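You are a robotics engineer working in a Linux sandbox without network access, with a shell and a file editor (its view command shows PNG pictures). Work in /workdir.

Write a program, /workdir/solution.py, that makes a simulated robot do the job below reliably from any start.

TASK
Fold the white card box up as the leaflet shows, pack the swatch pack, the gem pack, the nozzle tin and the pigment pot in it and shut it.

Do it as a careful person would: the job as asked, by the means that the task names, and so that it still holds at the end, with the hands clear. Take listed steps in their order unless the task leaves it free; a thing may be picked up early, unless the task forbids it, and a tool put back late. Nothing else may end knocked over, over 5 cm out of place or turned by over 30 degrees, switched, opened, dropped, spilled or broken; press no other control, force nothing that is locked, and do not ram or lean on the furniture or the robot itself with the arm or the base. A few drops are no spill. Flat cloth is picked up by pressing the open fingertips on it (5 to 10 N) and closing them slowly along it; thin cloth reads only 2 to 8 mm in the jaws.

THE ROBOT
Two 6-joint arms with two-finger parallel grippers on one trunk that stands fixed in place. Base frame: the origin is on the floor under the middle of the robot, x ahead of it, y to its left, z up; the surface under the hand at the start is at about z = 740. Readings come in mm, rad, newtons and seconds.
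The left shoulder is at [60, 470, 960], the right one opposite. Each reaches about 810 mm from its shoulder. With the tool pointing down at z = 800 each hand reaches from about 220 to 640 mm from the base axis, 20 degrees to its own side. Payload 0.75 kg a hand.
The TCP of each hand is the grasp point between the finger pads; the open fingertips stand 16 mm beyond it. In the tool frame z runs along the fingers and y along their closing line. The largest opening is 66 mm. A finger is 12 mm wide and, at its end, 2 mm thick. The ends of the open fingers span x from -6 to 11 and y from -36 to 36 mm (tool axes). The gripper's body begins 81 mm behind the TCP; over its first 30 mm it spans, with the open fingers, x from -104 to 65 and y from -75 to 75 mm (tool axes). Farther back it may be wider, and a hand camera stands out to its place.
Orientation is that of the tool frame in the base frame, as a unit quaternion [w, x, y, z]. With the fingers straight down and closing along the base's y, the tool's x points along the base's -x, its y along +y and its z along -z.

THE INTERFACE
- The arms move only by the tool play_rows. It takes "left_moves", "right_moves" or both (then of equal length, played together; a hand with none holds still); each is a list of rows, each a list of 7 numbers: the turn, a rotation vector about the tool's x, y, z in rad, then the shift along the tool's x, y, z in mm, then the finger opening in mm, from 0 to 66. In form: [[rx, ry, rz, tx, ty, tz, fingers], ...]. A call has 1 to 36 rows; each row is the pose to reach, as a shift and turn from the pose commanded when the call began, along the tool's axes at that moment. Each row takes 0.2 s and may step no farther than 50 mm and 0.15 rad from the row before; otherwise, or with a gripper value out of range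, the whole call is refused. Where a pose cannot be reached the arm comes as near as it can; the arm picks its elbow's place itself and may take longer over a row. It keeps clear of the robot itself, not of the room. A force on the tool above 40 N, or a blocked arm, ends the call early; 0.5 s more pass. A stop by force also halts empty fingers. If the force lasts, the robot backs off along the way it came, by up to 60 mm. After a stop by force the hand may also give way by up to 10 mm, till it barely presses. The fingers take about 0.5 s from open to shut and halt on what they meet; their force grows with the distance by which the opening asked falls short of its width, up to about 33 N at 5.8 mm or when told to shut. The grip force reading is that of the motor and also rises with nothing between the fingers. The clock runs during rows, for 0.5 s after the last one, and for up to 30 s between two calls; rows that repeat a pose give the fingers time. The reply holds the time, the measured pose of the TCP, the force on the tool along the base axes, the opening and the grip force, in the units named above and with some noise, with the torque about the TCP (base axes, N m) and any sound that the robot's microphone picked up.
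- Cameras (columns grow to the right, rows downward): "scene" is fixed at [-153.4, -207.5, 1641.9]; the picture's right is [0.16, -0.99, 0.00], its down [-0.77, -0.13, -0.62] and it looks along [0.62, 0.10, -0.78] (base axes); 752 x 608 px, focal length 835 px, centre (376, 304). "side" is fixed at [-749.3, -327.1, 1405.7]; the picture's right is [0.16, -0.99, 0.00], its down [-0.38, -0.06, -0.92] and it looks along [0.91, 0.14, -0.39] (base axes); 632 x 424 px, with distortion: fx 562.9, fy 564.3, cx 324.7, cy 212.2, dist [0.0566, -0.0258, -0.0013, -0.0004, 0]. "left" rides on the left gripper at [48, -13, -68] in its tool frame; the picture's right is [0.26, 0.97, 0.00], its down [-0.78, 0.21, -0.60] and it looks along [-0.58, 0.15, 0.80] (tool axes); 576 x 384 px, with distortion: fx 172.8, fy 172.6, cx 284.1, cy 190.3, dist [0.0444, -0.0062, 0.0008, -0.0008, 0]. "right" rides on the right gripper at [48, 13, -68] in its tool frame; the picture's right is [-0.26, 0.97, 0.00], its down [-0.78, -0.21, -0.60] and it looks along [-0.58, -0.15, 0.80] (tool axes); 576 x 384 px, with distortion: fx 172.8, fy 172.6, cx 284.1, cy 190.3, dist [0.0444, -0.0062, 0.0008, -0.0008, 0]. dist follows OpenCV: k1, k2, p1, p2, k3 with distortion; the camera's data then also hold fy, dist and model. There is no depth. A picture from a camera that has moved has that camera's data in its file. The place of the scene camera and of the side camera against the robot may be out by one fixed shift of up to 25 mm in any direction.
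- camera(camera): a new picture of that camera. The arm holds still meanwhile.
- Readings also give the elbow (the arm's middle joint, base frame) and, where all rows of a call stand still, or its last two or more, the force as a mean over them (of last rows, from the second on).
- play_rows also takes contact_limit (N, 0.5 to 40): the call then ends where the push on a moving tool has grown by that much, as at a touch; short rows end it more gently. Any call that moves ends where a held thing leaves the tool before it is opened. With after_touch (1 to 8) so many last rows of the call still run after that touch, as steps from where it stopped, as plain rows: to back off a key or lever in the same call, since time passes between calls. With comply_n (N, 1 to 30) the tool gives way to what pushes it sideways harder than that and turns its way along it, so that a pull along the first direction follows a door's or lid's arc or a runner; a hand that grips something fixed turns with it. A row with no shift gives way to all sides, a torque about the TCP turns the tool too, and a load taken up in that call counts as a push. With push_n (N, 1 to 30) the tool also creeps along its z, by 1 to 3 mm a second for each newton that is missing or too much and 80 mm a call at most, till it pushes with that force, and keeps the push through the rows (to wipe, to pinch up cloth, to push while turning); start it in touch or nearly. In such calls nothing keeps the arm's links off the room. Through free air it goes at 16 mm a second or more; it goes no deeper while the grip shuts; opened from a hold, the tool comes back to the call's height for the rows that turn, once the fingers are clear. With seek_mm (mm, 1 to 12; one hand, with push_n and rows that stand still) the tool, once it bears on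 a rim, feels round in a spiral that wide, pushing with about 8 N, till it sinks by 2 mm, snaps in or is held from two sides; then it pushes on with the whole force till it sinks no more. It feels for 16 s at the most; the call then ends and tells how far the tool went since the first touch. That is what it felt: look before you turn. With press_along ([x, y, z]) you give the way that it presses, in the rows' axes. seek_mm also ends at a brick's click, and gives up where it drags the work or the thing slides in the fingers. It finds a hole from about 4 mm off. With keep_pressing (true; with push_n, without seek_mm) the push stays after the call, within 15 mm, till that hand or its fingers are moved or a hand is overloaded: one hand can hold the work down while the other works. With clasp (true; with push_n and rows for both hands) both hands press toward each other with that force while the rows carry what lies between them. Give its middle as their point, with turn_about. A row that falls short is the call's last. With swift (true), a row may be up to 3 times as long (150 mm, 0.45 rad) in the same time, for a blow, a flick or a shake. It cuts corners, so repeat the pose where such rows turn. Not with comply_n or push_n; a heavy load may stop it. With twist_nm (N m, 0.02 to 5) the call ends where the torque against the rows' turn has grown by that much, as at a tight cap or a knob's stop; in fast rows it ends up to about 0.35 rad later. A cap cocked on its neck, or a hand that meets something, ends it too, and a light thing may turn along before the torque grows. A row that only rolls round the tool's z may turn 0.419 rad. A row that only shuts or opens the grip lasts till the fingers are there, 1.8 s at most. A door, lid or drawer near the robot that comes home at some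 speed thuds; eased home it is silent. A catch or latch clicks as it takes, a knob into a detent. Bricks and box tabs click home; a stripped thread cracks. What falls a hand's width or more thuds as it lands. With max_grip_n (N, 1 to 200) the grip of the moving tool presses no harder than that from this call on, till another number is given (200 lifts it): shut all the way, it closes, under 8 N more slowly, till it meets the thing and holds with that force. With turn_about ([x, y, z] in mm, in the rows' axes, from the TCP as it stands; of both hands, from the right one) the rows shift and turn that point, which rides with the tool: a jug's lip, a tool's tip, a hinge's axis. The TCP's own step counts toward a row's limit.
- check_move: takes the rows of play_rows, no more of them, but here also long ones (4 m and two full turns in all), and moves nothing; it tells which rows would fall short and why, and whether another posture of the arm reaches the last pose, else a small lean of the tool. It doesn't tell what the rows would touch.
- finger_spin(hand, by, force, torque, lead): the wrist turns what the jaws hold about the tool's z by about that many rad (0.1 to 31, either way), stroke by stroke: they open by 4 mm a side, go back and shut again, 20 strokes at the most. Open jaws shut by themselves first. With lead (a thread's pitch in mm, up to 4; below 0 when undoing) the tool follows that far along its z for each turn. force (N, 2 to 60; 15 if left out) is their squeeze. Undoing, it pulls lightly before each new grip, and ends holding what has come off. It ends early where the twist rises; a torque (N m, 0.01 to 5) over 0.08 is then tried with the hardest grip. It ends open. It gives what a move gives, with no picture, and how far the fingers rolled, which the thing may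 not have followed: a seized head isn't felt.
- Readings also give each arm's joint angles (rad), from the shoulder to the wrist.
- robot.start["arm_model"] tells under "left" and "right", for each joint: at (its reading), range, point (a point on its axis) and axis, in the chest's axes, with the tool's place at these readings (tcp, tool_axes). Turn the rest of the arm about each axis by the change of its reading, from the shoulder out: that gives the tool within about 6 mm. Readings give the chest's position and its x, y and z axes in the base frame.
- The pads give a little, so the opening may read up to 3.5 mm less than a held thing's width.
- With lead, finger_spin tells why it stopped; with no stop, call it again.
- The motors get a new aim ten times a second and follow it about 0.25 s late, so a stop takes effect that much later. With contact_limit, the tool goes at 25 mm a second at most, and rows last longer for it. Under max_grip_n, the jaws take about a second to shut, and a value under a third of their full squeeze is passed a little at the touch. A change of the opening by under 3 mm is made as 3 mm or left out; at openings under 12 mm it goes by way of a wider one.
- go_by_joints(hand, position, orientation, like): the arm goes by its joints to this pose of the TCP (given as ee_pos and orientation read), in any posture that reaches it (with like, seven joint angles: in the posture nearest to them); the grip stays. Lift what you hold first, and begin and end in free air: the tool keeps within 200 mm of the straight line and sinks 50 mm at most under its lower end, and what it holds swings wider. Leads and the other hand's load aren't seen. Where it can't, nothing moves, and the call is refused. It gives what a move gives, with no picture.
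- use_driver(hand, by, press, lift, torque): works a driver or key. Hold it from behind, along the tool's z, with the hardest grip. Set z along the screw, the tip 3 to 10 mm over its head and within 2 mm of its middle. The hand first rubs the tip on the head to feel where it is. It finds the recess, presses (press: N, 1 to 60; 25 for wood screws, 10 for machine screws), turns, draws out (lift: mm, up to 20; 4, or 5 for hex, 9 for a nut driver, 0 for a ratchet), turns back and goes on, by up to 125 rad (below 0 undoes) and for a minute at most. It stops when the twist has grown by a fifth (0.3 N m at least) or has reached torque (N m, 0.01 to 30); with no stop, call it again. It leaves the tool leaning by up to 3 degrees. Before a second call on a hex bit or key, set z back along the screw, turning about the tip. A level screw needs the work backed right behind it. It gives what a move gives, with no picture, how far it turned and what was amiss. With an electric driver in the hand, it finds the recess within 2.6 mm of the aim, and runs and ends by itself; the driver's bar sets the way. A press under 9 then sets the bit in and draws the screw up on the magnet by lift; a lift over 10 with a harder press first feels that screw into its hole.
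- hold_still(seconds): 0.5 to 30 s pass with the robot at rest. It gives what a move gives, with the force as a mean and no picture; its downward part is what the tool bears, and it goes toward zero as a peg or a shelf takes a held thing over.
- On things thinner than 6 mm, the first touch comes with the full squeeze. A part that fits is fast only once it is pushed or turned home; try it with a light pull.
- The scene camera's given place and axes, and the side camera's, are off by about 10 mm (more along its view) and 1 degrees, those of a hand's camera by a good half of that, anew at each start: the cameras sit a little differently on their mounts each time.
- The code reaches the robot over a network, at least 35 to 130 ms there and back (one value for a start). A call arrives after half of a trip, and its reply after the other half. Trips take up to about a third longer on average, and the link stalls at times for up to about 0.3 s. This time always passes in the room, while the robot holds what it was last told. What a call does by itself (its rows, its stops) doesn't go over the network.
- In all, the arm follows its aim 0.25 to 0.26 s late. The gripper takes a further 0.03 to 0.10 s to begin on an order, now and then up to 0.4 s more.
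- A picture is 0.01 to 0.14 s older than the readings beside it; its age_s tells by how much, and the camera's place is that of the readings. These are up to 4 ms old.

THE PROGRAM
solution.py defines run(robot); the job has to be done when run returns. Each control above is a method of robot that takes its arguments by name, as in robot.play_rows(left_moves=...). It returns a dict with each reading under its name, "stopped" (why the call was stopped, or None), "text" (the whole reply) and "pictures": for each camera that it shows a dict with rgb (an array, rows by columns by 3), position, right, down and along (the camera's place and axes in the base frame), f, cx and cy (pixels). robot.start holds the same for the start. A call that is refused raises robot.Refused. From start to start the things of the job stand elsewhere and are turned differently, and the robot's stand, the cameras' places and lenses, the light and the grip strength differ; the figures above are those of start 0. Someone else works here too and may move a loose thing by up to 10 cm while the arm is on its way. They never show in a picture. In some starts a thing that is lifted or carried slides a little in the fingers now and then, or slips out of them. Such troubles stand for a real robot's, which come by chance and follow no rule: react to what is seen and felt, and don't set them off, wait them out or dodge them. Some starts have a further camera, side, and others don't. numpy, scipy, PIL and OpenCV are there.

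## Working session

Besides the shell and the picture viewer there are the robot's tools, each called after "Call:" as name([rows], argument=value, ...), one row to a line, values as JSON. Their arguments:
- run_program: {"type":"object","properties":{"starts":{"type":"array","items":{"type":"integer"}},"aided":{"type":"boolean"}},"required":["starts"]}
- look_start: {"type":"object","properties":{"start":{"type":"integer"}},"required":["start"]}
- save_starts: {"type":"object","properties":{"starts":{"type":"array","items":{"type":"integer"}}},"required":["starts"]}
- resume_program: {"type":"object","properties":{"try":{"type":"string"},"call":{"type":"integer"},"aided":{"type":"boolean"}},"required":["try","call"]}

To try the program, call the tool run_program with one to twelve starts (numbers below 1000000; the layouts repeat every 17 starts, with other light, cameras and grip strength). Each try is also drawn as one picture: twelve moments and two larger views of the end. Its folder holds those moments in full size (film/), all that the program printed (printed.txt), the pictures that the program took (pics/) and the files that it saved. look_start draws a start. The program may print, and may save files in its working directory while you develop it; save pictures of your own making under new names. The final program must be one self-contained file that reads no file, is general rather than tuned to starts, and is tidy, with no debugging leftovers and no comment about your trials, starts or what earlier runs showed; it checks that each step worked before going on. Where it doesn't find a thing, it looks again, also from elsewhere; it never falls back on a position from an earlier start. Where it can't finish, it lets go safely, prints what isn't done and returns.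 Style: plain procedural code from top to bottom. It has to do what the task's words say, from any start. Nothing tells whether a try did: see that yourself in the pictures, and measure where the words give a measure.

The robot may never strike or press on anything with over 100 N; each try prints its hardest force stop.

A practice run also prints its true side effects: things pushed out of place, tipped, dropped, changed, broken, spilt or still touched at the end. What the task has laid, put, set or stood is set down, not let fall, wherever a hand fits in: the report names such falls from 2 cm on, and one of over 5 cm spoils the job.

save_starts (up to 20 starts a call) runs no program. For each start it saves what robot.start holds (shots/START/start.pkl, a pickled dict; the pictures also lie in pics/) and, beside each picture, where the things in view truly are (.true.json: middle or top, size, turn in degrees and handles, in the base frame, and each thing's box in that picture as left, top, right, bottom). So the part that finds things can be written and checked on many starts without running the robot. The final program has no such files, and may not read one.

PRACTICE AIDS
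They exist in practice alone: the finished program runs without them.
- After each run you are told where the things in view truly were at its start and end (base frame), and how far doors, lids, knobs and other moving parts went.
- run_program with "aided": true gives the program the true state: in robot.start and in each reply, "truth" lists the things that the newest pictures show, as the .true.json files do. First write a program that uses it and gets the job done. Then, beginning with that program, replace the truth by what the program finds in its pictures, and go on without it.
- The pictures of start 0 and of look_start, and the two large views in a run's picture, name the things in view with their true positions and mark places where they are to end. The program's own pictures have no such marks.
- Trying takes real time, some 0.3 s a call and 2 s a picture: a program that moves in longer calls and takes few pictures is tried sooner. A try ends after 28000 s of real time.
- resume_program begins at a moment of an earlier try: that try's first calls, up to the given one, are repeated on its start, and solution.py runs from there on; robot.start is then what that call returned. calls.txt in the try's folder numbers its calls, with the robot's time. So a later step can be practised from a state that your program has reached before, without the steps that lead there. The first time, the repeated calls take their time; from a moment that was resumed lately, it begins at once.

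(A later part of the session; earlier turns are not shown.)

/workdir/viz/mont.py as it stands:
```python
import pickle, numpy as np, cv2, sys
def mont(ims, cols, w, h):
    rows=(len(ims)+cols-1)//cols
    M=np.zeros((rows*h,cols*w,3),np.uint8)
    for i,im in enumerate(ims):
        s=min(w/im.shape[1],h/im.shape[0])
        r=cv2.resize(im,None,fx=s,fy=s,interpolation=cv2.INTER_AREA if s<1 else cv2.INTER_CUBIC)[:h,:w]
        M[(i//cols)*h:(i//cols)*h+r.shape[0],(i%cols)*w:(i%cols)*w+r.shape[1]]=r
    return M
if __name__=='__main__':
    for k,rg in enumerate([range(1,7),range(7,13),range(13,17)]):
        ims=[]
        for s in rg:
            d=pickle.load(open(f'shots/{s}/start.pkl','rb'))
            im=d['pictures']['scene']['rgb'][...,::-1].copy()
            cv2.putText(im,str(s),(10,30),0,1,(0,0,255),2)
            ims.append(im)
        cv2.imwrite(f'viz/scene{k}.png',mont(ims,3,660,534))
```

```bash
cd /workdir && cat viz/lg.py viz/dry.py; ls runs | tail -30; ls runs/105_start174; cat runs/105_start174/printed.txt
```

```text
import sys,pickle,glob,json,re
exec(''.join(open('/workdir/src/%s.py'%n).read() for n in 'kin ctl box vis see find plan look task fold job'.split()))
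sys.path.insert(0,'/workdir/viz')
np.set_printoptions(precision=1,suppress=True,linewidth=200)
def fmt(v,d=0): return ','.join('%.*f'%(d,x) for x in v)
def rundir(run): return min(glob.glob('/workdir/runs/'+run+'*'),key=len)
def log(run): return {e['n']:e for e in pickle.load(open(rundir(run)+'/log.pkl','rb'))}
def state(run,name): vars(S).update(pickle.load(open(rundir(run)+'/state_%s.pkl'%name,'rb'))[1])
def at(e):
    S.arm={h:SimpleNamespace(**{'gain':np.float32(1),**a}) for h,a in e['arm'].items()}; S.B,S.ang,S.items,S.fast=e['B'],dict(e['ang']),dict(e['items']),e['fast']; S.reading={**{h+'_grip_width':S.arm[h].grip for h in SIDE},**e['r']}
    for h,a in S.arm.items():
        if h+'_ee_pos' in e['r']: a.q=read_q(e['r'],h)
def trace(run,a,b,hands=None):
    L=log(run); last={}
    for n in range(a,b+1):
        if n not in L: print(n,"refused"); continue
        e=L[n]
        if e['call']=='camera': print(n,'camera',e['kw']['camera']); continue
        at(e); Bi=inv(S.B); s='%d %s'%(n,'<'.join(x for x in e['by'][::-1] if x not in('g','<lambda>','play'))[:22])
        for h in hands or SIDE:
            p=apply(Bi@where(h),TIP); w=e['r'].get(h+'_grip_width',0); F=Bi[:3,:3]@e['r'][h+'_wrist_force']
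            if h not in last or np.abs(last[h]-np.r_[p,w]).max()>0.4 or hands: s+=' |%s %s miss %s F %s w%.1f/%.0f f%.0f'%(h[0],fmt(p),fmt(p-apply(Bi@aimed(h),TIP),1),fmt(F),w,S.arm[h].grip,e['r'][h+'_finger_force'])
            last[h]=np.r_[p,w]
        print(s,e['r'].get('heard') or '')
def picture(run,n):
    L=log(run); cams=[k for k in sorted(L) if L[k]['call']=='camera']
    fs=sorted(glob.glob(rundir(run)+'/pics/*.png'),key=lambda f:int(re.search(r'(\d+)_\w+.png',f)[1]))[-len(cams):]
    f=fs[cams.index(n)]; at(L[n]); pic=json.load(open(f[:-4]+'.json')); pic['rgb']=cv2.imread(f)[...,::-1].copy()
    pic['cam']=h=L[n]['kw']['camera']; pic['q']=S.arm[h].q if h in SIDE else None; pic['width']=S.reading.get(h+'_grip_width')
    return prepare(pic)
def overlay(pic,B,angles,tag='',z=2):
    im=cv2.resize(pic['rgb'][...,::-1],None,fx=z,fy=z,interpolation=cv2.INTER_CUBIC); e=edges_seen(pic,camera_pose(pic),frames(B,angles),list(PANELS),2)
    for a,o,n,f in zip(e.at,e.off,e.n,e.found):
        p=(a-o*n)*z; cv2.circle(im,(int(p[0]),int(p[1])),1,(0,200,0) if f and abs(o)<1.3 else (0,0,255),-1)
    cv2.putText(im,tag,(4,20),0,.7,(0,0,255),2); return im
from mont import mont
if __name__=='__main__' and len(sys.argv)>3: trace(sys.argv[1],int(sys.argv[2]),int(sys.argv[3]),sys.argv[4:])
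# offline dry run with an ideal robot: checks planning only.  usage: dry.py [-v] layouts...
import sys,pickle,time,traceback,os,copy
os.environ['OMP_NUM_THREADS']=os.environ['OPENBLAS_NUM_THREADS']='1'
src=''.join(open('/workdir/src/%s.py'%n).read() for n in 'kin ctl box vis see find plan look task fold job'.split())
open('/tmp/dry_src.py','w').write(src); exec(compile(src,'/tmp/dry_src.py','exec'))
np.set_printoptions(precision=1,suppress=True,linewidth=200)
W=pickle.load(open('/workdir/viz/world.pkl','rb')); V='-v' in sys.argv
def fmt(v,d=0): return ','.join('%.*f'%(d,x) for x in v)
def pl(x): return fmt(x[:3]*[1,1,57.3])
OUT=[]
def say(s):
    OUT.append(s)
    if V: print(' ',s,flush=True)
class Refused(Exception): pass
class Fake:
    Refused=Refused
    def __init__(s,start): s.start=start; s.t=0; s.n=0; s.force=200
    def rep(s,**k):
        s.n+=1; s.t+=k.get('seconds',0); r={'stopped':None,'clock':s.t}
        for h,a in S.arm.items():
            q=np.delete(k['like'],2) if k.get('hand')==h else a.aim
            w=a.grip; tip=apply(fk(h,q),TIP)
            for name,T in S.items.items():
                if w==0 and (S.held==name or np.linalg.norm(tip-T[:3,3])<26) and s.force==ITEM_GRIP: w=np.ptp(ITEMS[name][:,1])-1
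            if w==0 and s.force==11: w=40
            r[h+'_joint angles']=np.insert(q,2,0); r[h+'_ee_pos']=fk(h,q)[:3,3]; r[h+'_grip_width']=w; r[h+'_wrist_force']=np.zeros(3); r[h+'_finger_force']=0
        if any(v[-1][6]==7.2 for n,v in k.items() if 'moves' in n): r['heard']='click, click'
        return r
    def play_rows(s,**k):
        s.force=k.get('max_grip_n',s.force); s.t+=.7+.2*max(len(v) for n,v in k.items() if 'moves' in n); return s.rep(**k)
    def __getattr__(s,k): return s.rep
def take(cam): S.robot.t+=2; return dict(cam=cam)
def fit_mount(*a): return None
def see_flat(*a): return SimpleNamespace(hand=a[0]['cam'],q=S.arm[a[0]['cam']].q,place=0)
def keep_views(fits): S.views+=fits; return np.zeros(len(S.views))
def check_box(h): pass
def find_item(name,pics,floor=0): return [S.items[name]]
def note_items(*a): pass
def support(pics,B,angles,names): return -sum(abs(angles[n]-S.ang[n]) for n in angles)
def see_box(pics,B,angles,ranges): return SimpleNamespace(B=B,angles=dict(angles),share=1,sd=np.zeros(3),agree=dict.fromkeys(PANELS,99),count=dict.fromkeys(PANELS,99))
def survey(aside):
    w=copy.deepcopy(W[L]); S.pics=overview(aside); S.B,S.table,S.walls,S.leaflet,S.lens=w['B'],w['table'],w['walls'],w['leaflet'],w['lens']
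    S.mounts={}; S.views=[]; S.places=[place_of(S.B)]; sight_in(3); S.items=w['items']
def wrap(name,text):
    f=globals()[name]
    def g(*a,**k):
        t=time.process_time()
        r=f(*a,**k); say(text(*a)+('[%.0fs]'%(time.process_time()-t) if time.process_time()-t>8 else '')); return r
    globals()[name]=g
ab=lambda n:''.join(w[0] for w in n.split())
wrap('slide_leg',lambda g:'slide>'+pl(place_of(S.B)))
wrap('carry_item',lambda n,g:'%s>%s'%(n[:3],'box' if S.items[n][2,3]>741 else fmt(S.items[n][:2,3])))
if V:
    for n in ('nip_up','lay_over','fold_ear'): wrap(n,lambda p,*a,n=n:n+' '+p)
    for n in ('raise_front','lock_front','raise_lid','shut_lid'): wrap(n,lambda n=n:n)
_route=route
def route(h,ends,width):
    stops,lack=_route(h,ends,width)
    if sys._getframe(1).f_code.co_name=='travel' and lack.max()>3: say('!travel(%s,%s)'%(sys._getframe(2).f_code.co_name,fmt(lack)))
    return stops,lack
_print=print
for L in [int(a) for a in sys.argv[1:] if a[0]!='-']:
    OUT.clear(); t0=time.time(); begin(Fake(pickle.load(open('/workdir/shots/2/start.pkl','rb'))))
    try:
        for what,step in STEPS:
            say('|'+step.__name__[:9]); step()
    except Exception as e:
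        say('FAIL '+(str(e) if isinstance(e,(Trouble,Stuck)) else repr(e)[:150]+' '+' < '.join('%s:%d'%(f.name,f.lineno) for f in traceback.extract_tb(e.__traceback__)[::-1] if 'dry_src' in f.filename)))
    print('L%d %s cpu %.0f sim %.0f calls %d:'%(L,pl(place_of(W[L]['B'])),time.time()-t0,S.robot.t,S.robot.n),'' if V else ' '.join(OUT),flush=True)
098_start154
099_start160
099_start161
099_start162
099_start163
099_start164
099_start165
099_start166
099_start167
099_start168
099_start169
099_start170
099_start171
100_start172
101_start165
102_start165
103_start165
104_start131
105_start173
105_start174
105_start175
105_start176
105_start177
105_start178
105_start179
105_start180
105_start181
105_start182
105_start183
105_start184
calls.txt
film
film.png
pics
printed.txt
solution.py
Trying again: the jaws have lost the edge of the right lid wing
Trying again: no posture fits to carry the gem pack
Trying again: no posture fits to carry the gem pack
Trying again: no posture fits to carry the gem pack
Trying again: no posture fits to carry the gem pack
Trying again: no posture fits to carry the gem pack
Trying again: no posture fits to carry the gem pack
Stopped: the gem pack is not in the box. Not done: pack the four items; shut the box.
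```

```bash
cd /workdir && cat src/job.py src/plan.py; cat runs/105_start174/calls.txt | tail -60 | cut -c1-150
```

```text
# ---------------------------------------------------------------- the job

def find_everything():
    for h in SIDE:
        anchor(h, PARK)
    for aside in (0.0, 0.12, -0.12):
        try:
            survey(aside)
            break
        except Trouble as trouble:
            print('Looking again:', trouble)
    else:
        raise Trouble('the cameras do not show the flat box')
    for name in ITEMS:
        if name not in S.items:
            seek_item(name)


def centre_blank():
    """Slide the blank between the arms and finish the calibration there."""
    def calibrate_here():
        S.views = [v for v in S.views if v.place == 0]
        S.places = [S.places[0], place_of(S.B)]
        sight_in(4)
        S.pics = []
    places = standing_places()
    if not places:
        raise Trouble('there is no room to fold the box')
    slide(places[0], 12)
    persist(lambda: not S.pics, calibrate_here, None, 'the arms cannot be calibrated', 3)


def fold_sides():
    for name in SIDES:
        stand_up(name, 80, 155)


def fold_ears():
    for name in EARS:
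        persist(lambda: S.ang[name] > 72, lambda: fold_ear(name), {name: (-30, 130), PANELS[name].parent: (50, 100)}, 'the %s does not stay in' % name)


def fold_front():
    shapes = [dict(zip(FRONT, a)) for a in ((0, 0, 12), (28, 3, 40), (48, 3, 22), (48, 4, 48), (52, 35, 62), (88, 55, 118))]
    S.clicks = 0
    for _ in range(6):
        persist(front_stands, raise_front, {}, 'the front wall does not stay up', 5, shapes[:4])
        for name in SIDES:
            persist(lambda: S.ang[name] > 77, lambda: lay_over(name, 93), {name: (50, 100)}, 'the %s does not stay up' % name, 5, [{}, {'front wall': 20}])
        if front_stands():
            attempt(lock_front)
            if S.clicks >= 2:
                S.ang.update({**dict(zip(FRONT, (89.5, 86, 93))), **dict.fromkeys(SIDES + EARS[:2], 89.0)})
                S.fast = set(FRONT + SIDES + EARS[:2])
                return look()
            look(None, shapes[1:])
    raise Stuck('the front wall does not lock')


def fold_lid():
    for name in WINGS:
        stand_up(name, 85, 162)
    stand_up('lid flap', 56, 105)
    persist(lambda: S.ang['back wall'] + S.ang['lid'] > 14, raise_lid, {'back wall': (0, 60)}, 'the lid does not stay up')
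    attempt(press_wall)


def pack_items():
    for name in ITEMS:
        persist(lambda: name in S.packed, lambda: pack(name), None, 'the %s is not in the box' % name, 6)


def shut_box():
    sprung = [{'back wall': a, 'lid': b, 'lid flap': S.ang['lid flap']} for a, b in ((25, 2), (45, 20), (55, 45), (72, 55), (86, 70))]
    for _ in range(6):
        tucked = S.ang['back wall'] + S.ang['lid'] > 164
        flush = attempt(press_lid if tucked else shut_lid) and tucked
        look(None, sprung + [SHUT], (25, 40))
        if flush and S.ang['back wall'] + S.ang['lid'] > 170:
            return
    raise Stuck('the lid does not stay shut')


STEPS = [('find the box and the items', find_everything), ('bring the box within reach', centre_blank), ('fold up the sides', fold_sides),
         ('fold in the ears', fold_ears), ('fold and lock the front wall', fold_front), ('fold the wings, the flap and the lid', fold_lid),
         ('pack the four items', pack_items), ('shut the box', shut_box)]


def run(robot):
    begin(robot)
    for k, (_, step) in enumerate(STEPS):
        try:
            step()
        except (Stuck, Trouble, robot.Refused) as trouble:
            let_go()
            print('Stopped: %s. Not done: %s.' % (trouble, '; '.join(what for what, _ in STEPS[k:])))
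            return
    for h in SIDE:
        park(h)
    print('The box is folded, packed and shut.')

# ---------------------------------------------------------------- choosing postures that fit

BODY = np.array([[[-24, -76, -96], [26, 76, -71]], [[-138, -25, -133], [15, 25, -93]], [[20, -29, -88], [64, 29, -54]], [[-28, -28, -232], [28, 28, -96]]], float)
PARK = np.array([0.35, -0.35, 1.85, 0.0, 1.55, 0.35])
PLATFORM_X, PLATFORM_Z = 186.0, 862.0
BODY_DOTS = np.concatenate([block_dots(lo, hi) for lo, hi in BODY])
FINGER_DOTS = np.array([[x0 + (x1 - x0) * f, 2 + 26 * f, 16 - 70 * f] for x0, x1 in ((-1.4, -26), (8.5, 26)) for f in (0.25, 0.5, 0.75, 1)])


def carry(T, P):
    """Points P of the frames T (..., 4, 4) in the base frame."""
    return P @ np.swapaxes(T[..., :3, :3], -1, -2) + T[..., None, :3, 3]


def hand_dots(T, width):
    fingers = FINGER_DOTS + np.multiply.outer(np.broadcast_to(width, T.shape[:-2]), [[0, 0.5, 0]])
    return np.concatenate([carry(T, BODY_DOTS), carry(T, fingers), carry(T, fingers * [1, -1, 1])], -2)


def gaps(T, width, dots):
    """For each tool pose, how near the points come to the hand's body and to its fingers."""
    if dots.size == 0 or T.size == 0:
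        return np.full((2,) + T.shape[:-2], 99.0)
    x, y, z = np.moveaxis((dots - T[..., None, :3, 3]).astype(np.float32) @ T[..., :3, :3].astype(np.float32), -1, 0)
    y = np.abs(y)
    body = np.min([np.maximum(np.maximum(np.abs(x - (a[0] + b[0]) / 2) - (b[0] - a[0]) / 2, y - b[1]),
                              np.abs(z - (a[2] + b[2]) / 2) - (b[2] - a[2]) / 2).min(-1) for a, b in BODY.tolist()], 0)
    y, up = y - np.asarray(width, np.float32)[..., None] / 2, np.minimum(16 - z, 68)
    finger = np.max([z - 16, -72 - z, 0.08 * up - y, 0.93 * (y - 2 - 0.39 * up), 0.95 * (x - 8.5 - 0.26 * up), 0.95 * (-1.4 - 0.36 * up - x)], 0)
    return np.array([body, finger.min(-1)])


def reach(h, T):
    """Joint angles for many tool poses, and for each how many mm it has to spare."""
    s = SIDE[h]
    w = T[..., :3, 3] - HAND * T[..., :3, 2] - shoulder(h)
    far = np.linalg.norm(w, axis=-1)
    e = np.arccos(np.clip((far ** 2 - UPPER ** 2 - FORE ** 2) / (2 * UPPER * FORE), -1, 1))
    a = np.arccos(w[..., 2] / far) - np.arctan2(FORE * np.sin(e), UPPER + FORE * np.cos(e))
    yaw = np.arctan2(w[..., 1], w[..., 0])
    F = Rot.from_euler('ZY', np.stack([yaw, a + e], -1).reshape(-1, 2)).as_matrix().reshape(w.shape + (3,))
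    M = np.swapaxes(F, -1, -2) @ T[..., :3, :3]
    q = np.stack([s * yaw, a - BEND, e + BEND, s * np.arctan2(M[..., 1, 2], M[..., 0, 2]), np.arccos(np.clip(M[..., 2, 2], -1, 1)),
                  s * np.arctan2(M[..., 2, 1], -M[..., 2, 0])], -1) - S.arm[h].off
    room = np.min([597 - far, 200 * (Q_HI[1] - 0.01 - q[..., 1]), 150 * (q[..., 4] - 0.2),
                   150 * np.minimum(Q_HI - q, q - Q_LO)[..., 2:].min(-1)], 0)
    return q, room


def forearm_dots(h, T):
    """Points along the forearm, from the wrist back, for tool poses T."""
    wrist = T[..., :3, 3] - HAND * T[..., :3, 2]
    w = wrist - shoulder(h)
    half = np.linalg.norm(w, axis=-1, keepdims=True) / 2
    elbow = shoulder(h) + w / 2 + unit(UP - unit(w) * unit(w)[..., 2:]) * np.sqrt(np.maximum(303 ** 2 - half ** 2, 0))
    return wrist[..., None, :] + (elbow - wrist)[..., None, :] * np.linspace(0, 0.6, 6)[:, None]


def arm_gaps(h, T, width, others, widths):
    """How much room is left between one arm at each of the poses T and the other arm at each of its poses."""
    own, far = hand_dots(T, width), forearm_dots(OTHER[h], others)
    hands = gaps(others[:, None], widths[:, None], own).min(0) - 10
    return np.min([hands, gaps(others[:, None], widths[:, None], forearm_dots(h, T))[0] - 58, gaps(T, width, far[:, None])[0] - 58], 0)


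def room_dots(without=None):
    """Points on the things that no hand may touch."""
    return np.concatenate([S.leaflet] + [apply(T, ITEMS[name]) for name, T in S.items.items() if name != without])


def fixed_gap(P):
    """How far sets of points keep from the robot's platform, from the bases of its arms and from the walls."""
    (x, y, z), base = np.moveaxis(P, -1, 0), shoulder('left')
    platform = np.maximum(x - PLATFORM_X, z - PLATFORM_Z)
    bases = np.maximum(np.hypot(x - base[0], np.abs(y) - base[1]) - 80, z - base[2] - 60)
    walls = -(P @ S.walls[:, :3].T + S.walls[:, 3]).max(-1, initial=-99)
    return np.min([platform, bases, walls], 0).min(-1)


def leaflet_gap(h, T):
    """How far the forearm keeps from the leaflet at tool poses T."""
    return np.minimum(cKDTree(S.leaflet).query(forearm_dots(h, T), distance_upper_bound=200)[0].min(-1), 200) - 55


def leeway(h, T, width, dots, touched=None):
    """The least margins (reach, table, platform, things) of paths T (count, steps, 4, 4); the fingers may meet `touched`."""
    q, room = reach(h, T)
    margins = np.full((len(T), 4), -99.0)
    margins[:, 0] = room.min(1) - S.slack - 500 * (np.abs(np.diff(q, axis=1, prepend=q[:, :1])).max((1, 2)) > 2)
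    ok = margins[:, 0] > 0
    if ok.any():
        P = hand_dots(T[ok], width[ok])
        margins[ok, 1] = P[..., :len(BODY_DOTS), 2].min((1, 2)) - S.B[2, 3] - 7
        margins[ok, 2] = np.minimum(fixed_gap(P), leaflet_gap(h, T[ok])).min(1) - S.slack
    ok = margins[:, :3].min(1) > 0
    margins[ok, 3] = 99
    for k in range(T.shape[1]):
        body, finger = gaps(T[ok, k], width[ok, k], dots[k] if isinstance(dots, list) else dots)
        margins[ok, 3] = np.min([margins[ok, 3], body - 4, 2 * finger], 0)
        if touched is not None:
            margins[ok, 3] = np.minimum(margins[ok, 3], gaps(T[ok, k], width[ok, k], touched[k])[0] - 2)
        ok &= margins[:, 3] > 0
    return margins


def strain(margins):
    """A cost that grows as margins run out."""
    return np.where(margins > 0, np.exp(-np.maximum(margins, 0) / 10), 50 - margins).sum(-1)


def stance(tilt, lean, flip):
    """Fingers down and closing along x, then tilted along y and leaned toward +x (degrees)."""
    return ry(np.radians(lean)) @ rx(np.radians(tilt)) @ np.array([[0, flip, 0], [flip, 0, 0], [0, 0, -1.0]])


def on_tip(R, point, across=0.0, down=-UP):
    """The tool pose with the lower corner of a fingertip (`across` along the tool's y) at a point."""
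    corner = TIP + [5 * np.clip(8 * (down @ R[:, 0]), -1, 1), across, 0]
    return pose(R, np.asarray(point, float) - R @ corner)


def option(h, poses, widths, cost=0.0, **more):
    return SimpleNamespace(hand=h, T=np.array(poses), width=np.broadcast_to(widths, len(poses)).astype(float), cost=cost, **more)


def ranked(options, dots, touched=None):
    """The options that fit, the roomiest first."""
    for h in SIDE:
        own = [o for o in options if o.hand == h]
        if own:
            margins = leeway(h, np.array([o.T for o in own]), np.array([o.width for o in own]), dots, touched)
            for o, m in zip(own, margins):
                o.margins, o.score = m, o.cost + strain(m)
    return sorted([o for o in options if o.score < 50], key=lambda o: o.score)


def best(options, dots, what, check=bool):
    found = next(filter(check, ranked(options, dots)[:25]), None)
    if not found:
        raise Trouble('no posture fits to ' + what)
    return found


def holds(spots, widths, near=None):
    """Ways to press the fingertips down on spots of the box (its own frame)."""
    out = []
    for h in SIDE if len(spots) else ():
        home = apply(inv(S.B), shoulder(h)) - np.mean(spots, 0)
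        for way in np.arctan2(home[1], home[0]) + np.radians([-75, -50, -25, 0, 25, 50, 75]):
            for tilt, flip in product((8, 18, 28, 38), (1, -1)):
                R = rz(way + np.pi / 2) @ stance(tilt, 0, flip)
                for T in [S.B @ on_tip(R, spot) for spot in spots]:
                    cost = tilt / 150 + (0 if near is None else np.linalg.norm((T[:3, 3] - near)[:2]) / 250)
                    out += [option(h, [shift(70 * UP) @ T, T], width, cost + 0.25 * k) for k, width in enumerate(widths)]
    return out


def best_pair(workers, holders, what, shy=0.0, stages=(-1,)):
    """The best way to work with one hand while the other holds, or is at any of these stages of its own way."""
    pick, least = None, 50
    for w in workers[:40]:
        others = [o for o in holders if o.hand != w.hand and o.score + w.score < least][:600]
        if others:
            gap = np.min([arm_gaps(w.hand, w.T, w.width, np.array([o.T[k] for o in others]), np.array([o.width[k] for o in others])).min(1) for k in stages], 0)
            total = w.score + np.array([o.score for o in others]) + 1.5 * strain(gap[:, None]) + shy * np.exp(-gap / 20)
            if total.min() < least:
                pick, least = (w, others[total.argmin()]), total.min()
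    if pick is None:
        raise Trouble('no two postures fit to ' + what)
    return pick


def viewpoints(dots, tilts, shapes=({},)):
    """Tool poses from which a hand's camera sees these points past its fingers, the best first."""
    target, options = dots.mean(0), []
    for h in SIDE:
        home, lens = np.arctan2(*(shoulder(h) - target)[1::-1]), S.lens[h]
        for (way, tilt), roll in product([(0, 0)] + list(product((-70, -25, 25, 70), tilts)), range(0, 360, 30)):
            R = rz(home + np.radians(way + 90)) @ stance(tilt, 0, 1) @ rz(np.radians(roll))
            for far in (220, 280, 350, 440):
                T = pose(R, target - R @ (MOUNT[h][:3, 3] + far * unit([-0.15, 0, 1])))
                seen = np.nan_to_num(pixels(lens['open'], project(lens, T @ S.arm[h].mount, dots))).mean()
                options.append(option(h, [T], 66, 2.5 * (1 - seen) + far / 300 + tilt / 100))
    found = [o for o in ranked(options, np.concatenate([*map(raised_dots, shapes), room_dots()])) if min(o.margins[3] - 20, *o.margins[1:3]) > 20]
    for o in found:
        o.q, o.eye = reach(o.hand, o.T[0])[0], apply(o.T[0], MOUNT[o.hand][:3, 3])
    return found


def clearances(h, path, width):
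    """The room along a joint path: from platform and walls, the leaflet, the other arm, the table, things, and of what is held."""
    T, other = np.array([fk(h, q + S.arm[h].off) for q in path]), OTHER[h]
    dots, P, widths = np.concatenate([raised_dots(), room_dots(S.held)]), hand_dots(T, width), np.full(len(T), width)
    room = [fixed_gap(P) + 10, np.minimum(gaps(T, widths, S.leaflet).min(0) - 25, leaflet_gap(h, T)),
            arm_gaps(h, T, widths, aimed(other)[None], np.array([S.arm[other].grip]))[0] + 10,
            P[..., 2].min(1) - S.B[2, 3] - 25, gaps(T, widths, dots).min(0)]
    if S.held:
        room.append(cKDTree(dots).query(carry(T @ S.in_hand, ITEMS[S.held]))[0].min(1))
    return np.array(room)


def stopovers(h, q):
    """Postures above q, beside it and drawn back from it, through which a way may lead."""
    T = fk(h, q + S.arm[h].off)
    inward = unit((shoulder(h) - T[:3, 3]) * [1, 1, 0])
    steps = [z * UP + d * inward for z, d in product((25, 60, 120), (0, 40, 100, 170))] + [-d * T[:3, 2] for d in (50, 110)]
    steps += [z * UP + d * np.cross(UP, inward) for z, d in product((50, 150), (-70, 70))]
    stops, room = reach(h, np.array([shift(step) @ T for step in steps]))
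    return list(stops[room > 0]) + [np.r_[q[0] + aside, PARK[1:5], roll] for aside, roll in ((0, q[0]), (0, q[5]), (0.3, q[5]), (-0.3, q[5]))]


def route(h, ends, width):
    """The shortest way by joints between two postures that clears everything, and the room of each kind that it lacks."""
    need = np.minimum(clearances(h, ends, width).min(1, keepdims=True), 22) - 4
    stops = np.array(ends + stopovers(h, ends[0]) + stopovers(h, ends[1]) + [PARK])
    stops = stops[(clearances(h, stops, width) > need).all(0)]
    cost, lack = np.abs(stops[:, None] - stops) @ [3, 3, 2, 1, 1, 0.7] + 0.3, {}
    while True:
        onward, way = dijkstra(cost, indices=1, return_predecessors=True)[1], [0]
        while way[-1] != 1:
            way.append(onward[way[-1]])
        legs = list(zip(way, way[1:]))
        if all(leg in lack for leg in legs):
            return stops[way[1:]], np.max([lack[leg] for leg in legs], 0)
        for i, j in [leg for leg in legs if leg not in lack]:
            path = np.linspace(stops[i], stops[j], 3 + int(16 * np.abs(stops[i] - stops[j]).max()))
            lack[i, j] = lack[j, i] = np.maximum(need - clearances(h, path, width), 0).max(1)
            cost[[i, j], [j, i]] += 3 * lack[i, j].sum()


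def approachable(o):
    """Whether a hand gets from its parking place to the first pose of an option, past the platform, the walls and the leaflet."""
    return route(o.hand, [PARK, reach(o.hand, o.T[0])[0]], o.width[0])[1][:2].max() < 4


def travel(h, T, width=None):
    """Swing a hand through free air to a pose or to joint angles."""
    a = S.arm[h]
    resync(h)
    width = a.grip if width is None else width
    stops, lack = route(h, [a.aim, reach(h, T)[0] if T.ndim == 2 else T], width)
    if lack[:3].max() > 15:
        raise Trouble('no way is free for the %s hand' % h)
    swing({h: stops}, {h: width})
    resync(h)


def park(h):
    if np.abs(S.arm[h].aim - PARK).max() > 0.01:
        travel(h, PARK)
660 1373.3 s play_rows
661 1374.9 s play_rows
662 1378.7 s play_rows
663 1381.7 s play_rows
664 1381.8 s camera
665 1383.5 s play_rows
666 1383.6 s camera
667 1387.9 s play_rows
668 1391.3 s play_rows
669 1391.4 s camera
670 1393.1 s play_rows
671 1394.7 s play_rows
672 1396.1 s play_rows
673 1396.9 s play_rows
674 1400.5 s hold_still
675 1401.9 s play_rows
676 1403.5 s play_rows
677 1406.9 s play_rows
678 1410.6 s play_rows
679 1410.7 s camera
680 1412.0 s play_rows
681 1414.0 s play_rows
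682 1415.4 s play_rows
683 1416.8 s play_rows
684 1418.4 s play_rows
685 1421.2 s play_rows
686 1422.4 s play_rows
687 1424.0 s play_rows
688 1431.4 s play_rows
689 1431.5 s camera
690 1432.9 s play_rows
691 1434.5 s play_rows
692 1435.9 s play_rows
693 1437.5 s play_rows
694 1439.5 s play_rows
695 1440.6 s play_rows
696 1441.8 s play_rows
697 1443.4 s play_rows
698 1446.6 s play_rows
699 1446.7 s camera
700 1448.7 s go_by_joints
701 1449.5 s play_rows
702 1450.4 s go_by_joints
703 1451.2 s play_rows
704 1451.3 s camera
705 1453.3 s go_by_joints
706 1454.1 s play_rows
707 1454.2 s camera
708 1456.2 s go_by_joints
709 1457.0 s play_rows
710 1457.1 s camera
711 1459.1 s go_by_joints
712 1459.9 s play_rows
713 1460.0 s camera
714 1461.9 s go_by_joints
715 1462.8 s play_rows
716 1462.8 s camera
717 1465.0 s go_by_joints
718 1465.8 s play_rows
719 1465.9 s camera
```

View /workdir/runs/105_start174/film.png

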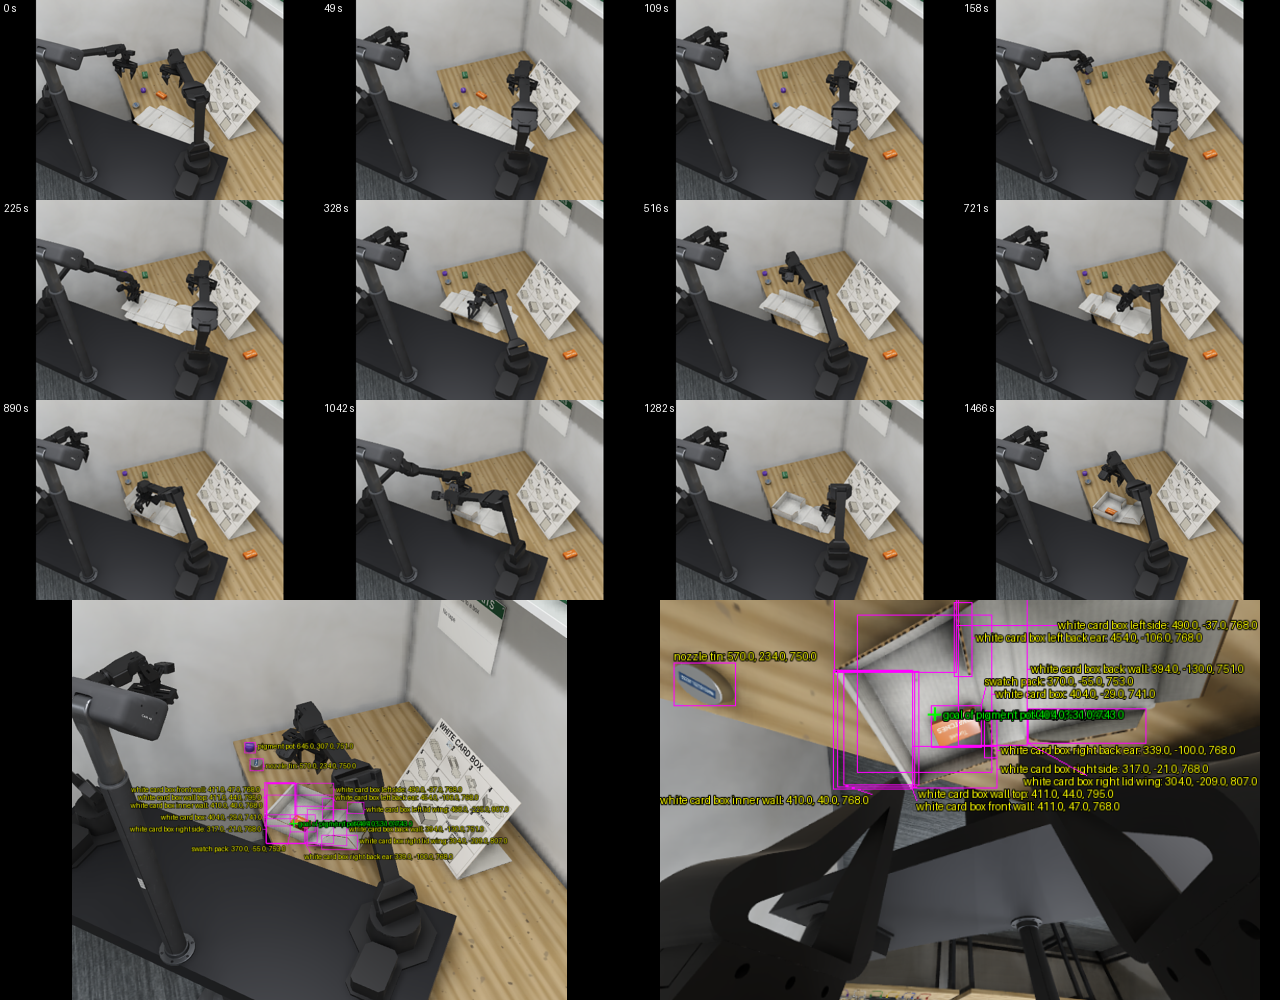

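```bash
cd /workdir && ls runs/*/state_6.pkl | tr '\n' ' '; cat src/look.py src/find.py
```

```text
runs/058_start8/state_6.pkl runs/060_start16/state_6.pkl runs/061_start1/state_6.pkl runs/061_start12/state_6.pkl runs/061_start3/state_6.pkl runs/061_start5/state_6.pkl runs/061_start9/state_6.pkl runs/066_start10/state_6.pkl runs/066_start11/state_6.pkl runs/066_start2/state_6.pkl runs/066_start4/state_6.pkl runs/066_start6/state_6.pkl runs/066_start7/state_6.pkl runs/067_start4/state_6.pkl runs/068_start4/state_6.pkl runs/069_start11/state_6.pkl runs/069_start13/state_6.pkl runs/069_start14/state_6.pkl runs/069_start15/state_6.pkl runs/069_start34/state_6.pkl runs/070_start4/state_6.pkl runs/071_start1/state_6.pkl runs/071_start26/state_6.pkl runs/071_start39/state_6.pkl runs/071_start8/state_6.pkl runs/075_start12/state_6.pkl runs/075_start35/state_6.pkl runs/075_start36/state_6.pkl runs/075_start37/state_6.pkl runs/075_start40/state_6.pkl runs/075_start41/state_6.pkl runs/075_start42/state_6.pkl runs/075_start43/state_6.pkl runs/076_start42/state_6.pkl runs/078_start44/state_6.pkl runs/078_start46/state_6.pkl runs/078_start47/state_6.pkl runs/078_start48/state_6.pkl runs/078_start49/state_6.pkl runs/078_start50/state_6.pkl runs/078_start52/state_6.pkl runs/078_start53/state_6.pkl runs/078_start54/state_6.pkl runs/078_start55/state_6.pkl runs/078_start56/state_6.pkl runs/091_start113/state_6.pkl runs/091_start114/state_6.pkl runs/091_start115/state_6.pkl runs/091_start116/state_6.pkl runs/091_start117/state_6.pkl runs/091_start118/state_6.pkl runs/091_start119/state_6.pkl runs/091_start120/state_6.pkl runs/091_start121/state_6.pkl runs/091_start122/state_6.pkl runs/091_start123/state_6.pkl runs/091_start124/state_6.pkl runs/092_start116/state_6.pkl runs/092_start125/state_6.pkl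 runs/092_start126/state_6.pkl runs/092_start127/state_6.pkl runs/092_start128/state_6.pkl runs/092_start129/state_6.pkl runs/092_start130/state_6.pkl runs/092_start131/state_6.pkl runs/092_start132/state_6.pkl runs/092_start133/state_6.pkl runs/092_start134/state_6.pkl runs/092_start135/state_6.pkl 
# ---------------------------------------------------------------- looking

OVERVIEW = np.array([[0.8, -0.2, 1.75, 0, 1.85, 0.8], [0.8, -0.05, 1.6, 0, 1.5, 0.8], [0.65, 0.15, 1.35, 0, 1.25, 0.55]])


def overview(aside=0.0):
    """Pictures of the whole table from high above it."""
    pics = []
    for h in SIDE:
        park(OTHER[h])
        for q in OVERVIEW:
            travel(h, q + aside * np.array([1, 0, 0, -1, 0, 4]), 66)
            pics.append(take(h))
    return pics


def view_from(o, width=66):
    """The picture from a viewpoint in a list, which is empty if the arm does not get there."""
    try:
        park(OTHER[o.hand])
        travel(o.hand, o.q, width)
    except Trouble as trouble:
        print('Looking from elsewhere:', trouble)
        return []
    return [take(o.hand)]


def sight_in(count):
    """Calibrate both arms on the flat blank, with views from postures as unlike as may be."""
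    options, fits = viewpoints(box_dots()[::3], (15, 30, 45)), []
    for h in SIDE:
        own = [o for o in options if o.hand == h][:250]
        used = [v.q for v in S.views if v.hand == h] + [PARK]
        for k in range(count if own else 0):
            o = max(own, key=lambda o: min(np.linalg.norm((o.q - q)[3:] * [1, 1.5, 0.7]) for q in used) - 0.8 * o.score)
            used.append(o.q)
            for pic in view_from(o, (66, 30)[k % 2]):
                S.pics.append(pic)
                fits.append(see_flat(pic, S.B))
        S.mounts[h] = fit_mount(h, [p for p in S.pics if p['cam'] == h])
    taken = len(S.views) + len(fits)
    if (keep_views(fits) < 2.5).sum() < 0.7 * taken:
        raise Trouble('the views of the flat box do not agree')


def survey(aside):
    """Find the blank, the table, the leaflet and the items, and calibrate the arms."""
    S.pics = overview(aside)
    S.lens, S.mounts = {}, {}
    for h in SIDE:
        own = [p for p in S.pics if p['cam'] == h]
        balance(h, own)
        S.mounts[h] = fit_mount(h, own)
        S.arm[h].mount = MOUNT[h] @ dpose(S.mounts[h][0])
        fingers = np.max([p['open'] for p in own], 0) * (np.arange(len(own[0]['open'])) < own[0]['cy'] + 25)[:, None]
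        S.lens[h] = {**own[0], 'open': cv2.erode(fingers, np.ones((15, 15)), borderValue=0)}
    find_blank(S.pics)
    map_room(S.pics)
    sight_in(3)
    map_room(S.pics)
    note_items(S.pics, ITEMS)


def note_items(pics, names):
    """Take over the places of those of the items named that the pictures show beside the box and not far from where they lay."""
    box = cKDTree(box_dots()[:, :2])
    for name in names:
        for T in find_item(name, pics):
            gone = np.linalg.norm((T - S.items.get(name, T))[:2, 3])
            if box.query(T[:2, 3])[0] > 14 and gone < 135:
                if gone > 25:
                    S.former[name] = S.items[name]
                S.items[name] = T
                break


def seek_item(name):
    for aside in (0.0, 0.15, -0.15):
        found = find_item(name, overview(aside))
        if found:
            S.items[name] = found[0]
            return
    raise Trouble('the %s is not to be seen' % name)


def sure(fit, ranges):
    return fit.share > 0.6 and max(fit.sd[:2]) < 1.5 and all(sum(fit.agree[n] for n in family([name])) >= 12 for name in ranges)


def look(ranges=None, shapes=({},), tilts=(12, 25, 40), twice=False):
    """See where the box stands and how its creases are bent: about as in one of the shapes, those in `ranges` anywhere between two angles."""
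    def likeliest(poses):
        fits = [see_box(pics, B, {**S.ang, **shape}, ranges) for B in poses for shape in shapes]
        return max(fits, key=lambda fit: support(pics, fit.B, fit.angles, list(PANELS)))
    ranges, pics = ranges or {}, []
    options = viewpoints(np.concatenate([box_dots()[::5]] + [box_dots([n]) for n in ranges]), tilts, shapes)
    for count in (1, 2, 3):
        if options:
            o = min(options, key=lambda o: o.score + 0.12 * np.abs(o.q - S.arm[o.hand].aim).sum())
            pics += view_from(o)
            options = [p for p in options if np.linalg.norm(p.eye - o.eye) > 110]
            if pics and (count > bool(twice or ranges or shapes[1:]) or not options):
                fit = likeliest([S.B])
                if sure(fit, ranges):
                    break
    if pics and fit.share < 0.6:
        fit = likeliest([S.B] + search_near(pics))
    if not pics or fit.share < 0.5:
        pics += overview()
        fit = likeliest([S.B] + search_near(pics) + [B for B in search_box(pics, 8) if B[:3, 0] @ S.B[:3, 0] > 0.5])
        if fit.share < 0.4:
            raise Trouble('the box is not to be seen')
    moved = fit.B @ inv(S.B)
    S.items.update({name: moved @ S.items[name] for name in S.packed})
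    S.B, S.ang = fit.B, fit.angles
    note_items(pics, [name for name in ITEMS if name not in S.packed])
    return pics


def check_box(h):
    """Make sure from close by that the box still stands where it was seen."""
    if not S.trusted:
        pic = take(h)
        e = edges_seen(pic, camera_pose(pic), frames(S.B, S.ang), list(PANELS), 9)
        if e.found.sum() < 0.35 * len(e.found) - 10:
            S.trusted = True
            raise Trouble('the box is not where it was')

# ---------------------------------------------------------------- finding things on the table

CELL = 8.0
GRID = np.stack(np.meshgrid(np.arange(-100, 1000, CELL), np.arange(-850, 750, CELL), [741.0], indexing='ij'), -1)[:, :, 0]
COMPASS = np.array([[np.cos(a), np.sin(a)] for a in np.radians(np.arange(0, 360, 15))])
SQUARE = np.array([[1, 1], [-1, 1], [-1, -1], [1, -1.0]])


def prism(outline, *heights):
    return np.array([[x, y, z] for z in heights for x, y in outline])


ITEMS = {'swatch pack': block_dots([-36, -19, 0], [36, 19, 20], 10), 'gem pack': block_dots([-30, -20, 0], [30, 20, 20], 10),
         'nozzle tin': prism(COMPASS * 23.5, 0, 20), 'pigment pot': prism(COMPASS * 18.5, 0, 22)}
PATCHES = [('swatch pack', ITEMS['swatch pack'], lambda r, g, b: (g < 0.73 * r) & (b < 0.44 * r) & (r > 70)),
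           ('swatch pack', ITEMS['swatch pack'], lambda r, g, b: (r - g > 0.49 * (r - b)) & (g < 0.92 * r) & (g > 0.93 * b) & (r > 70)),
           ('gem pack', ITEMS['gem pack'], lambda r, g, b: (g > 1.05 * r) & (g > 1.2 * b) & (g > 30)),
           ('gem pack', ITEMS['gem pack'], lambda r, g, b: (g > 1.07 * r) & (g > 1.07 * b) & (g > 30)),
           ('nozzle tin', prism(COMPASS * 23, 20), lambda r, g, b: (r - b < 0.08 * (r + g + b)) & (abs(2 * g - r - b) < 0.25 * g) & (g > 65)),
           ('nozzle tin', prism(SQUARE * [18.5, 5.5], 20), lambda r, g, b: (b > 1.2 * r) & (g > r) & (b > 1.08 * g) & (b > 50)),
           ('pigment pot', ITEMS['pigment pot'], lambda r, g, b: (b > 1.15 * g) & (r > 1.1 * g) & (b > 40))]


def from_above(pic, mask):
    return np.nan_to_num(pixels(mask.astype(np.float32), project(pic, camera_pose(pic), GRID)))


def wood_and_white(pics):
    """For each cell of the table's plane, in how many pictures it looks like wood and in how many like white card."""
    wood = sum(from_above(p, (p['warm'] > 0.085) & (p['light'] > 60) & (p['open'] > 0)) for p in pics)
    return wood, sum(from_above(p, (np.abs(p['warm']) < 0.065) & (p['light'] > 105) & (p['open'] > 0)) for p in pics)


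def cells(polygons, corner=GRID[0, 0], shape=GRID.shape[:2], grow=0):
    """A mask of the cells that lie in or near any of the polygons."""
    mask = np.zeros(shape, np.float32)
    for P in polygons:
        cv2.fillConvexPoly(mask, cv2.convexHull(np.round(16 * (P[:, 1::-1] - corner[1::-1]) / CELL).astype(np.int32)), 1.0, shift=4)
    return cv2.dilate(mask, np.ones((2 * grow + 1,) * 2))


def shadows(B, angles):
    return [apply(F, PANELS[n].rim) for n, F in frames(B, angles).items()]


def match(evidence, template, count):
    """The distinct poses at which a square template covers the most evidence."""
    n, found, poses = len(template), [], []
    for heading in range(0, 360, 3):
        turned = cv2.warpAffine(template, cv2.getRotationMatrix2D((n // 2, n // 2), heading, 1), (n, n))
        score = cv2.filter2D(evidence.astype(np.float32), -1, turned, borderType=cv2.BORDER_CONSTANT)
        peaks = np.argwhere((score == cv2.dilate(score, np.ones((15, 15)))) & (score > 0.5 * score.max()))
        found += [(-score[i, j], *GRID[i, j, :2], np.radians(heading), S.B[2, 3]) for i, j in peaks[:20]]
    for x in sorted(found):
        if len(poses) < count and all(np.abs(box_pose(x[1:]) - B)[:2].max(0) @ [200, 0, 0, 1] > 80 for B in poses):
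            poses.append(box_pose(x[1:]))
    return poses


def search_box(pics, count):
    """Rough poses that the box may have: white within its outline and wood around it."""
    inside, wider = [cells(shadows(np.eye(4), S.ang), np.full(2, -45 * CELL), (91, 91), grow) for grow in (0, 4)]
    wood, white = wood_and_white(pics)
    return match((white - wood) / np.maximum(white + wood, 1), inside / inside.sum() - 1.3 * (wider - inside) / (wider - inside).sum(), count)


def search_near(pics):
    """Rough poses that a box which has shifted may have: of those at which little of it falls on wood, the best supported."""
    steps = product(range(-120, 121, 10), range(-120, 121, 10), np.radians(range(-24, 25, 4)), [0])
    poses = np.array([box_pose(place_of(S.B) + step) for step in steps])
    P = carry(poses, np.concatenate([apply(F, PANELS[n].face) for n, F in frames(np.eye(4), S.ang).items()]))
    amiss = [np.maximum((p['warm'] > 0.085) * p['open'], 0.1 * (1 - p['open'])) for p in pics]
    cost = sum(np.nan_to_num(pixels(plane, project(p, camera_pose(p), P)), nan=0.1).sum(1) for p, plane in zip(pics, amiss))
    return sorted(poses[np.argsort(cost)[:250]], key=lambda B: -support(pics[:3], B, S.ang, list(PANELS), 8))[:3]


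def map_room(pics):
    """The table's edges, the walls that may stand along its far ones, and the leaflet, a board that leans back from its foot."""
    wood, white = wood_and_white(pics)
    box = cells(shadows(S.B, S.ang), grow=2) > 0
    bare = cv2.morphologyEx((wood > np.maximum(white, 0.9)).astype(np.uint8), cv2.MORPH_OPEN, np.ones((3, 3))) > 0
    _, parts = cv2.connectedComponents((bare | box).astype(np.uint8))
    top = (bare & (parts == parts[box][0])).astype(np.uint8)
    rim = GRID[top > cv2.erode(top, np.ones((3, 3)))]
    sides = [np.array([rz(a + k * np.pi / 2)[:, 0] for k in range(4)]) for a in np.radians(np.arange(0, 90, 1))]
    normals = max(sides, key=lambda N: np.exp((rim @ N.T - np.percentile(rim @ N.T, 99, axis=0)).clip(None, 0) / 12).sum())
    S.table = np.c_[normals, -np.percentile(rim @ normals.T, 97, axis=0)]
    S.walls = np.array([e - [0, 0, 0, 30] for e in S.table if max(e @ np.r_[shoulder(h), 1] for h in SIDE) < -90]).reshape(-1, 4)
    template = np.zeros((71, 71), np.float32)
    template[30:43, 3:68] = -1
    template[35:43, 9:62] = 1
    poses = match((on_table(GRID) > 12) * (wood < 0.5) * (white > 0.9) * ~box, template, 12)
    L = max(poses, key=lambda L: unit(L[:3, 3] - S.B[:3, 3]) @ L[:3, 0] > 0.3)
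    board = [(d, w, max(1.42 * d, 0)) for d in np.arange(-6, 190, 13) for w in np.arange(-220, 221, 22)]
    S.leaflet = apply(L, board + [(d, w, z) for d in range(60, 181, 30) for w in (-220, 220) for z in range(0, int(1.4 * d), 30)])


def on_table(P):
    """How far within the table's edges points lie."""
    return -(P @ S.table[:, :3].T + S.table[:, 3]).max(-1)


def fit_patch(pic, patch, shape):
    """The pose of a shape on the table that covers a patch of a picture, and its doubt in mm (None where it does not fit)."""
    C, spots = camera_pose(pic), np.argwhere(patch)[:, ::-1] + 0.5
    extent = (spots @ COMPASS.T).max(0) + 0.3
    size = np.mean(extent + np.roll(extent, 12))
    start = GRID.reshape(-1, 3)[np.linalg.norm(project(pic, C, GRID + 15 * UP) - spots.mean(0), axis=-1).argmin()]

    def miss(x):
        return (project(pic, C, apply(box_pose([*x[:3], S.B[2, 3]]), shape)) @ COMPASS.T).max(0) + x[3] - extent
    fits = [solve(miss, x, x, [100, 100, 0.5, 3], 1.0, 6) for x in [np.r_[start[:2], a, 0] for a in (0, 0.8, 1.6, 2.4)]]
    x, _, r = min(fits, key=lambda fit: np.abs(fit[2]).mean())
    if np.abs(np.sort(r)[:18]).mean() < 0.4 + 0.016 * size and r.max() < 2 + 0.2 * size and abs(x[3]) < 1.3 + 0.035 * size and on_table(np.r_[x[:2], 0]) > -20:
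        return (np.abs(r).mean() + 0.3 * abs(x[3]) + 0.5) * np.linalg.norm(start - C[:3, 3]) / pic['f'], box_pose([*x[:3], S.B[2, 3]])


def find_item(name, pics, floor=0.0):
    """The poses at which the pictures show an item that lies `floor` mm above the table, the surest first."""
    found = []
    for pic in pics:
        clear = np.maximum(pic['open'], pic['colour'].std(2) > 0.15 * pic['colour'].mean(2))
        for shape, colour in [p[1:] for p in PATCHES if p[0] == name]:
            mask = cv2.morphologyEx(colour(*np.moveaxis(pic['colour'], 2, 0)).astype(np.uint8), cv2.MORPH_CLOSE, np.ones((3, 3)))
            count, parts, stats, _ = cv2.connectedComponentsWithStats(mask)
            whole = [k for k in range(1, count) if 25 < stats[k, 4] < 30000 and clear[parts == k].mean() > 0.8]
            found += [fit_patch(pic, parts == k, shape + floor * UP) for k in sorted(whole, key=lambda k: -stats[k, 4])[:6]]
    return [shift(floor * UP) @ B for _, B in sorted(filter(None, found), key=lambda f: f[0])]


def find_blank(pics):
    """Find the flat blank in the pictures and keep those that show it as views for the calibration."""
    tried = []
    for B in search_box(pics, 6):
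        fits = [see_flat(pic, B) for pic in pics]
        tried.append((sum(max(f.agree - 0.55 * f.count, 0) for f in fits), B, fits))
        if sum(f.agree > max(0.75 * f.count, 250) for f in fits) > 1:
            break
    score, S.B, fits = max(tried, key=lambda t: t[0])
    if score < 40:
        raise Trouble('the flat box is not to be seen')
    S.places, S.views = [place_of(S.B)], []
    keep_views(fits)


def keep_views(fits):
    for f in fits:
        f.place = len(S.places) - 1
        S.views += [f] * bool(f.agree > max(70, 0.55 * f.count))
    return calibrate()
```

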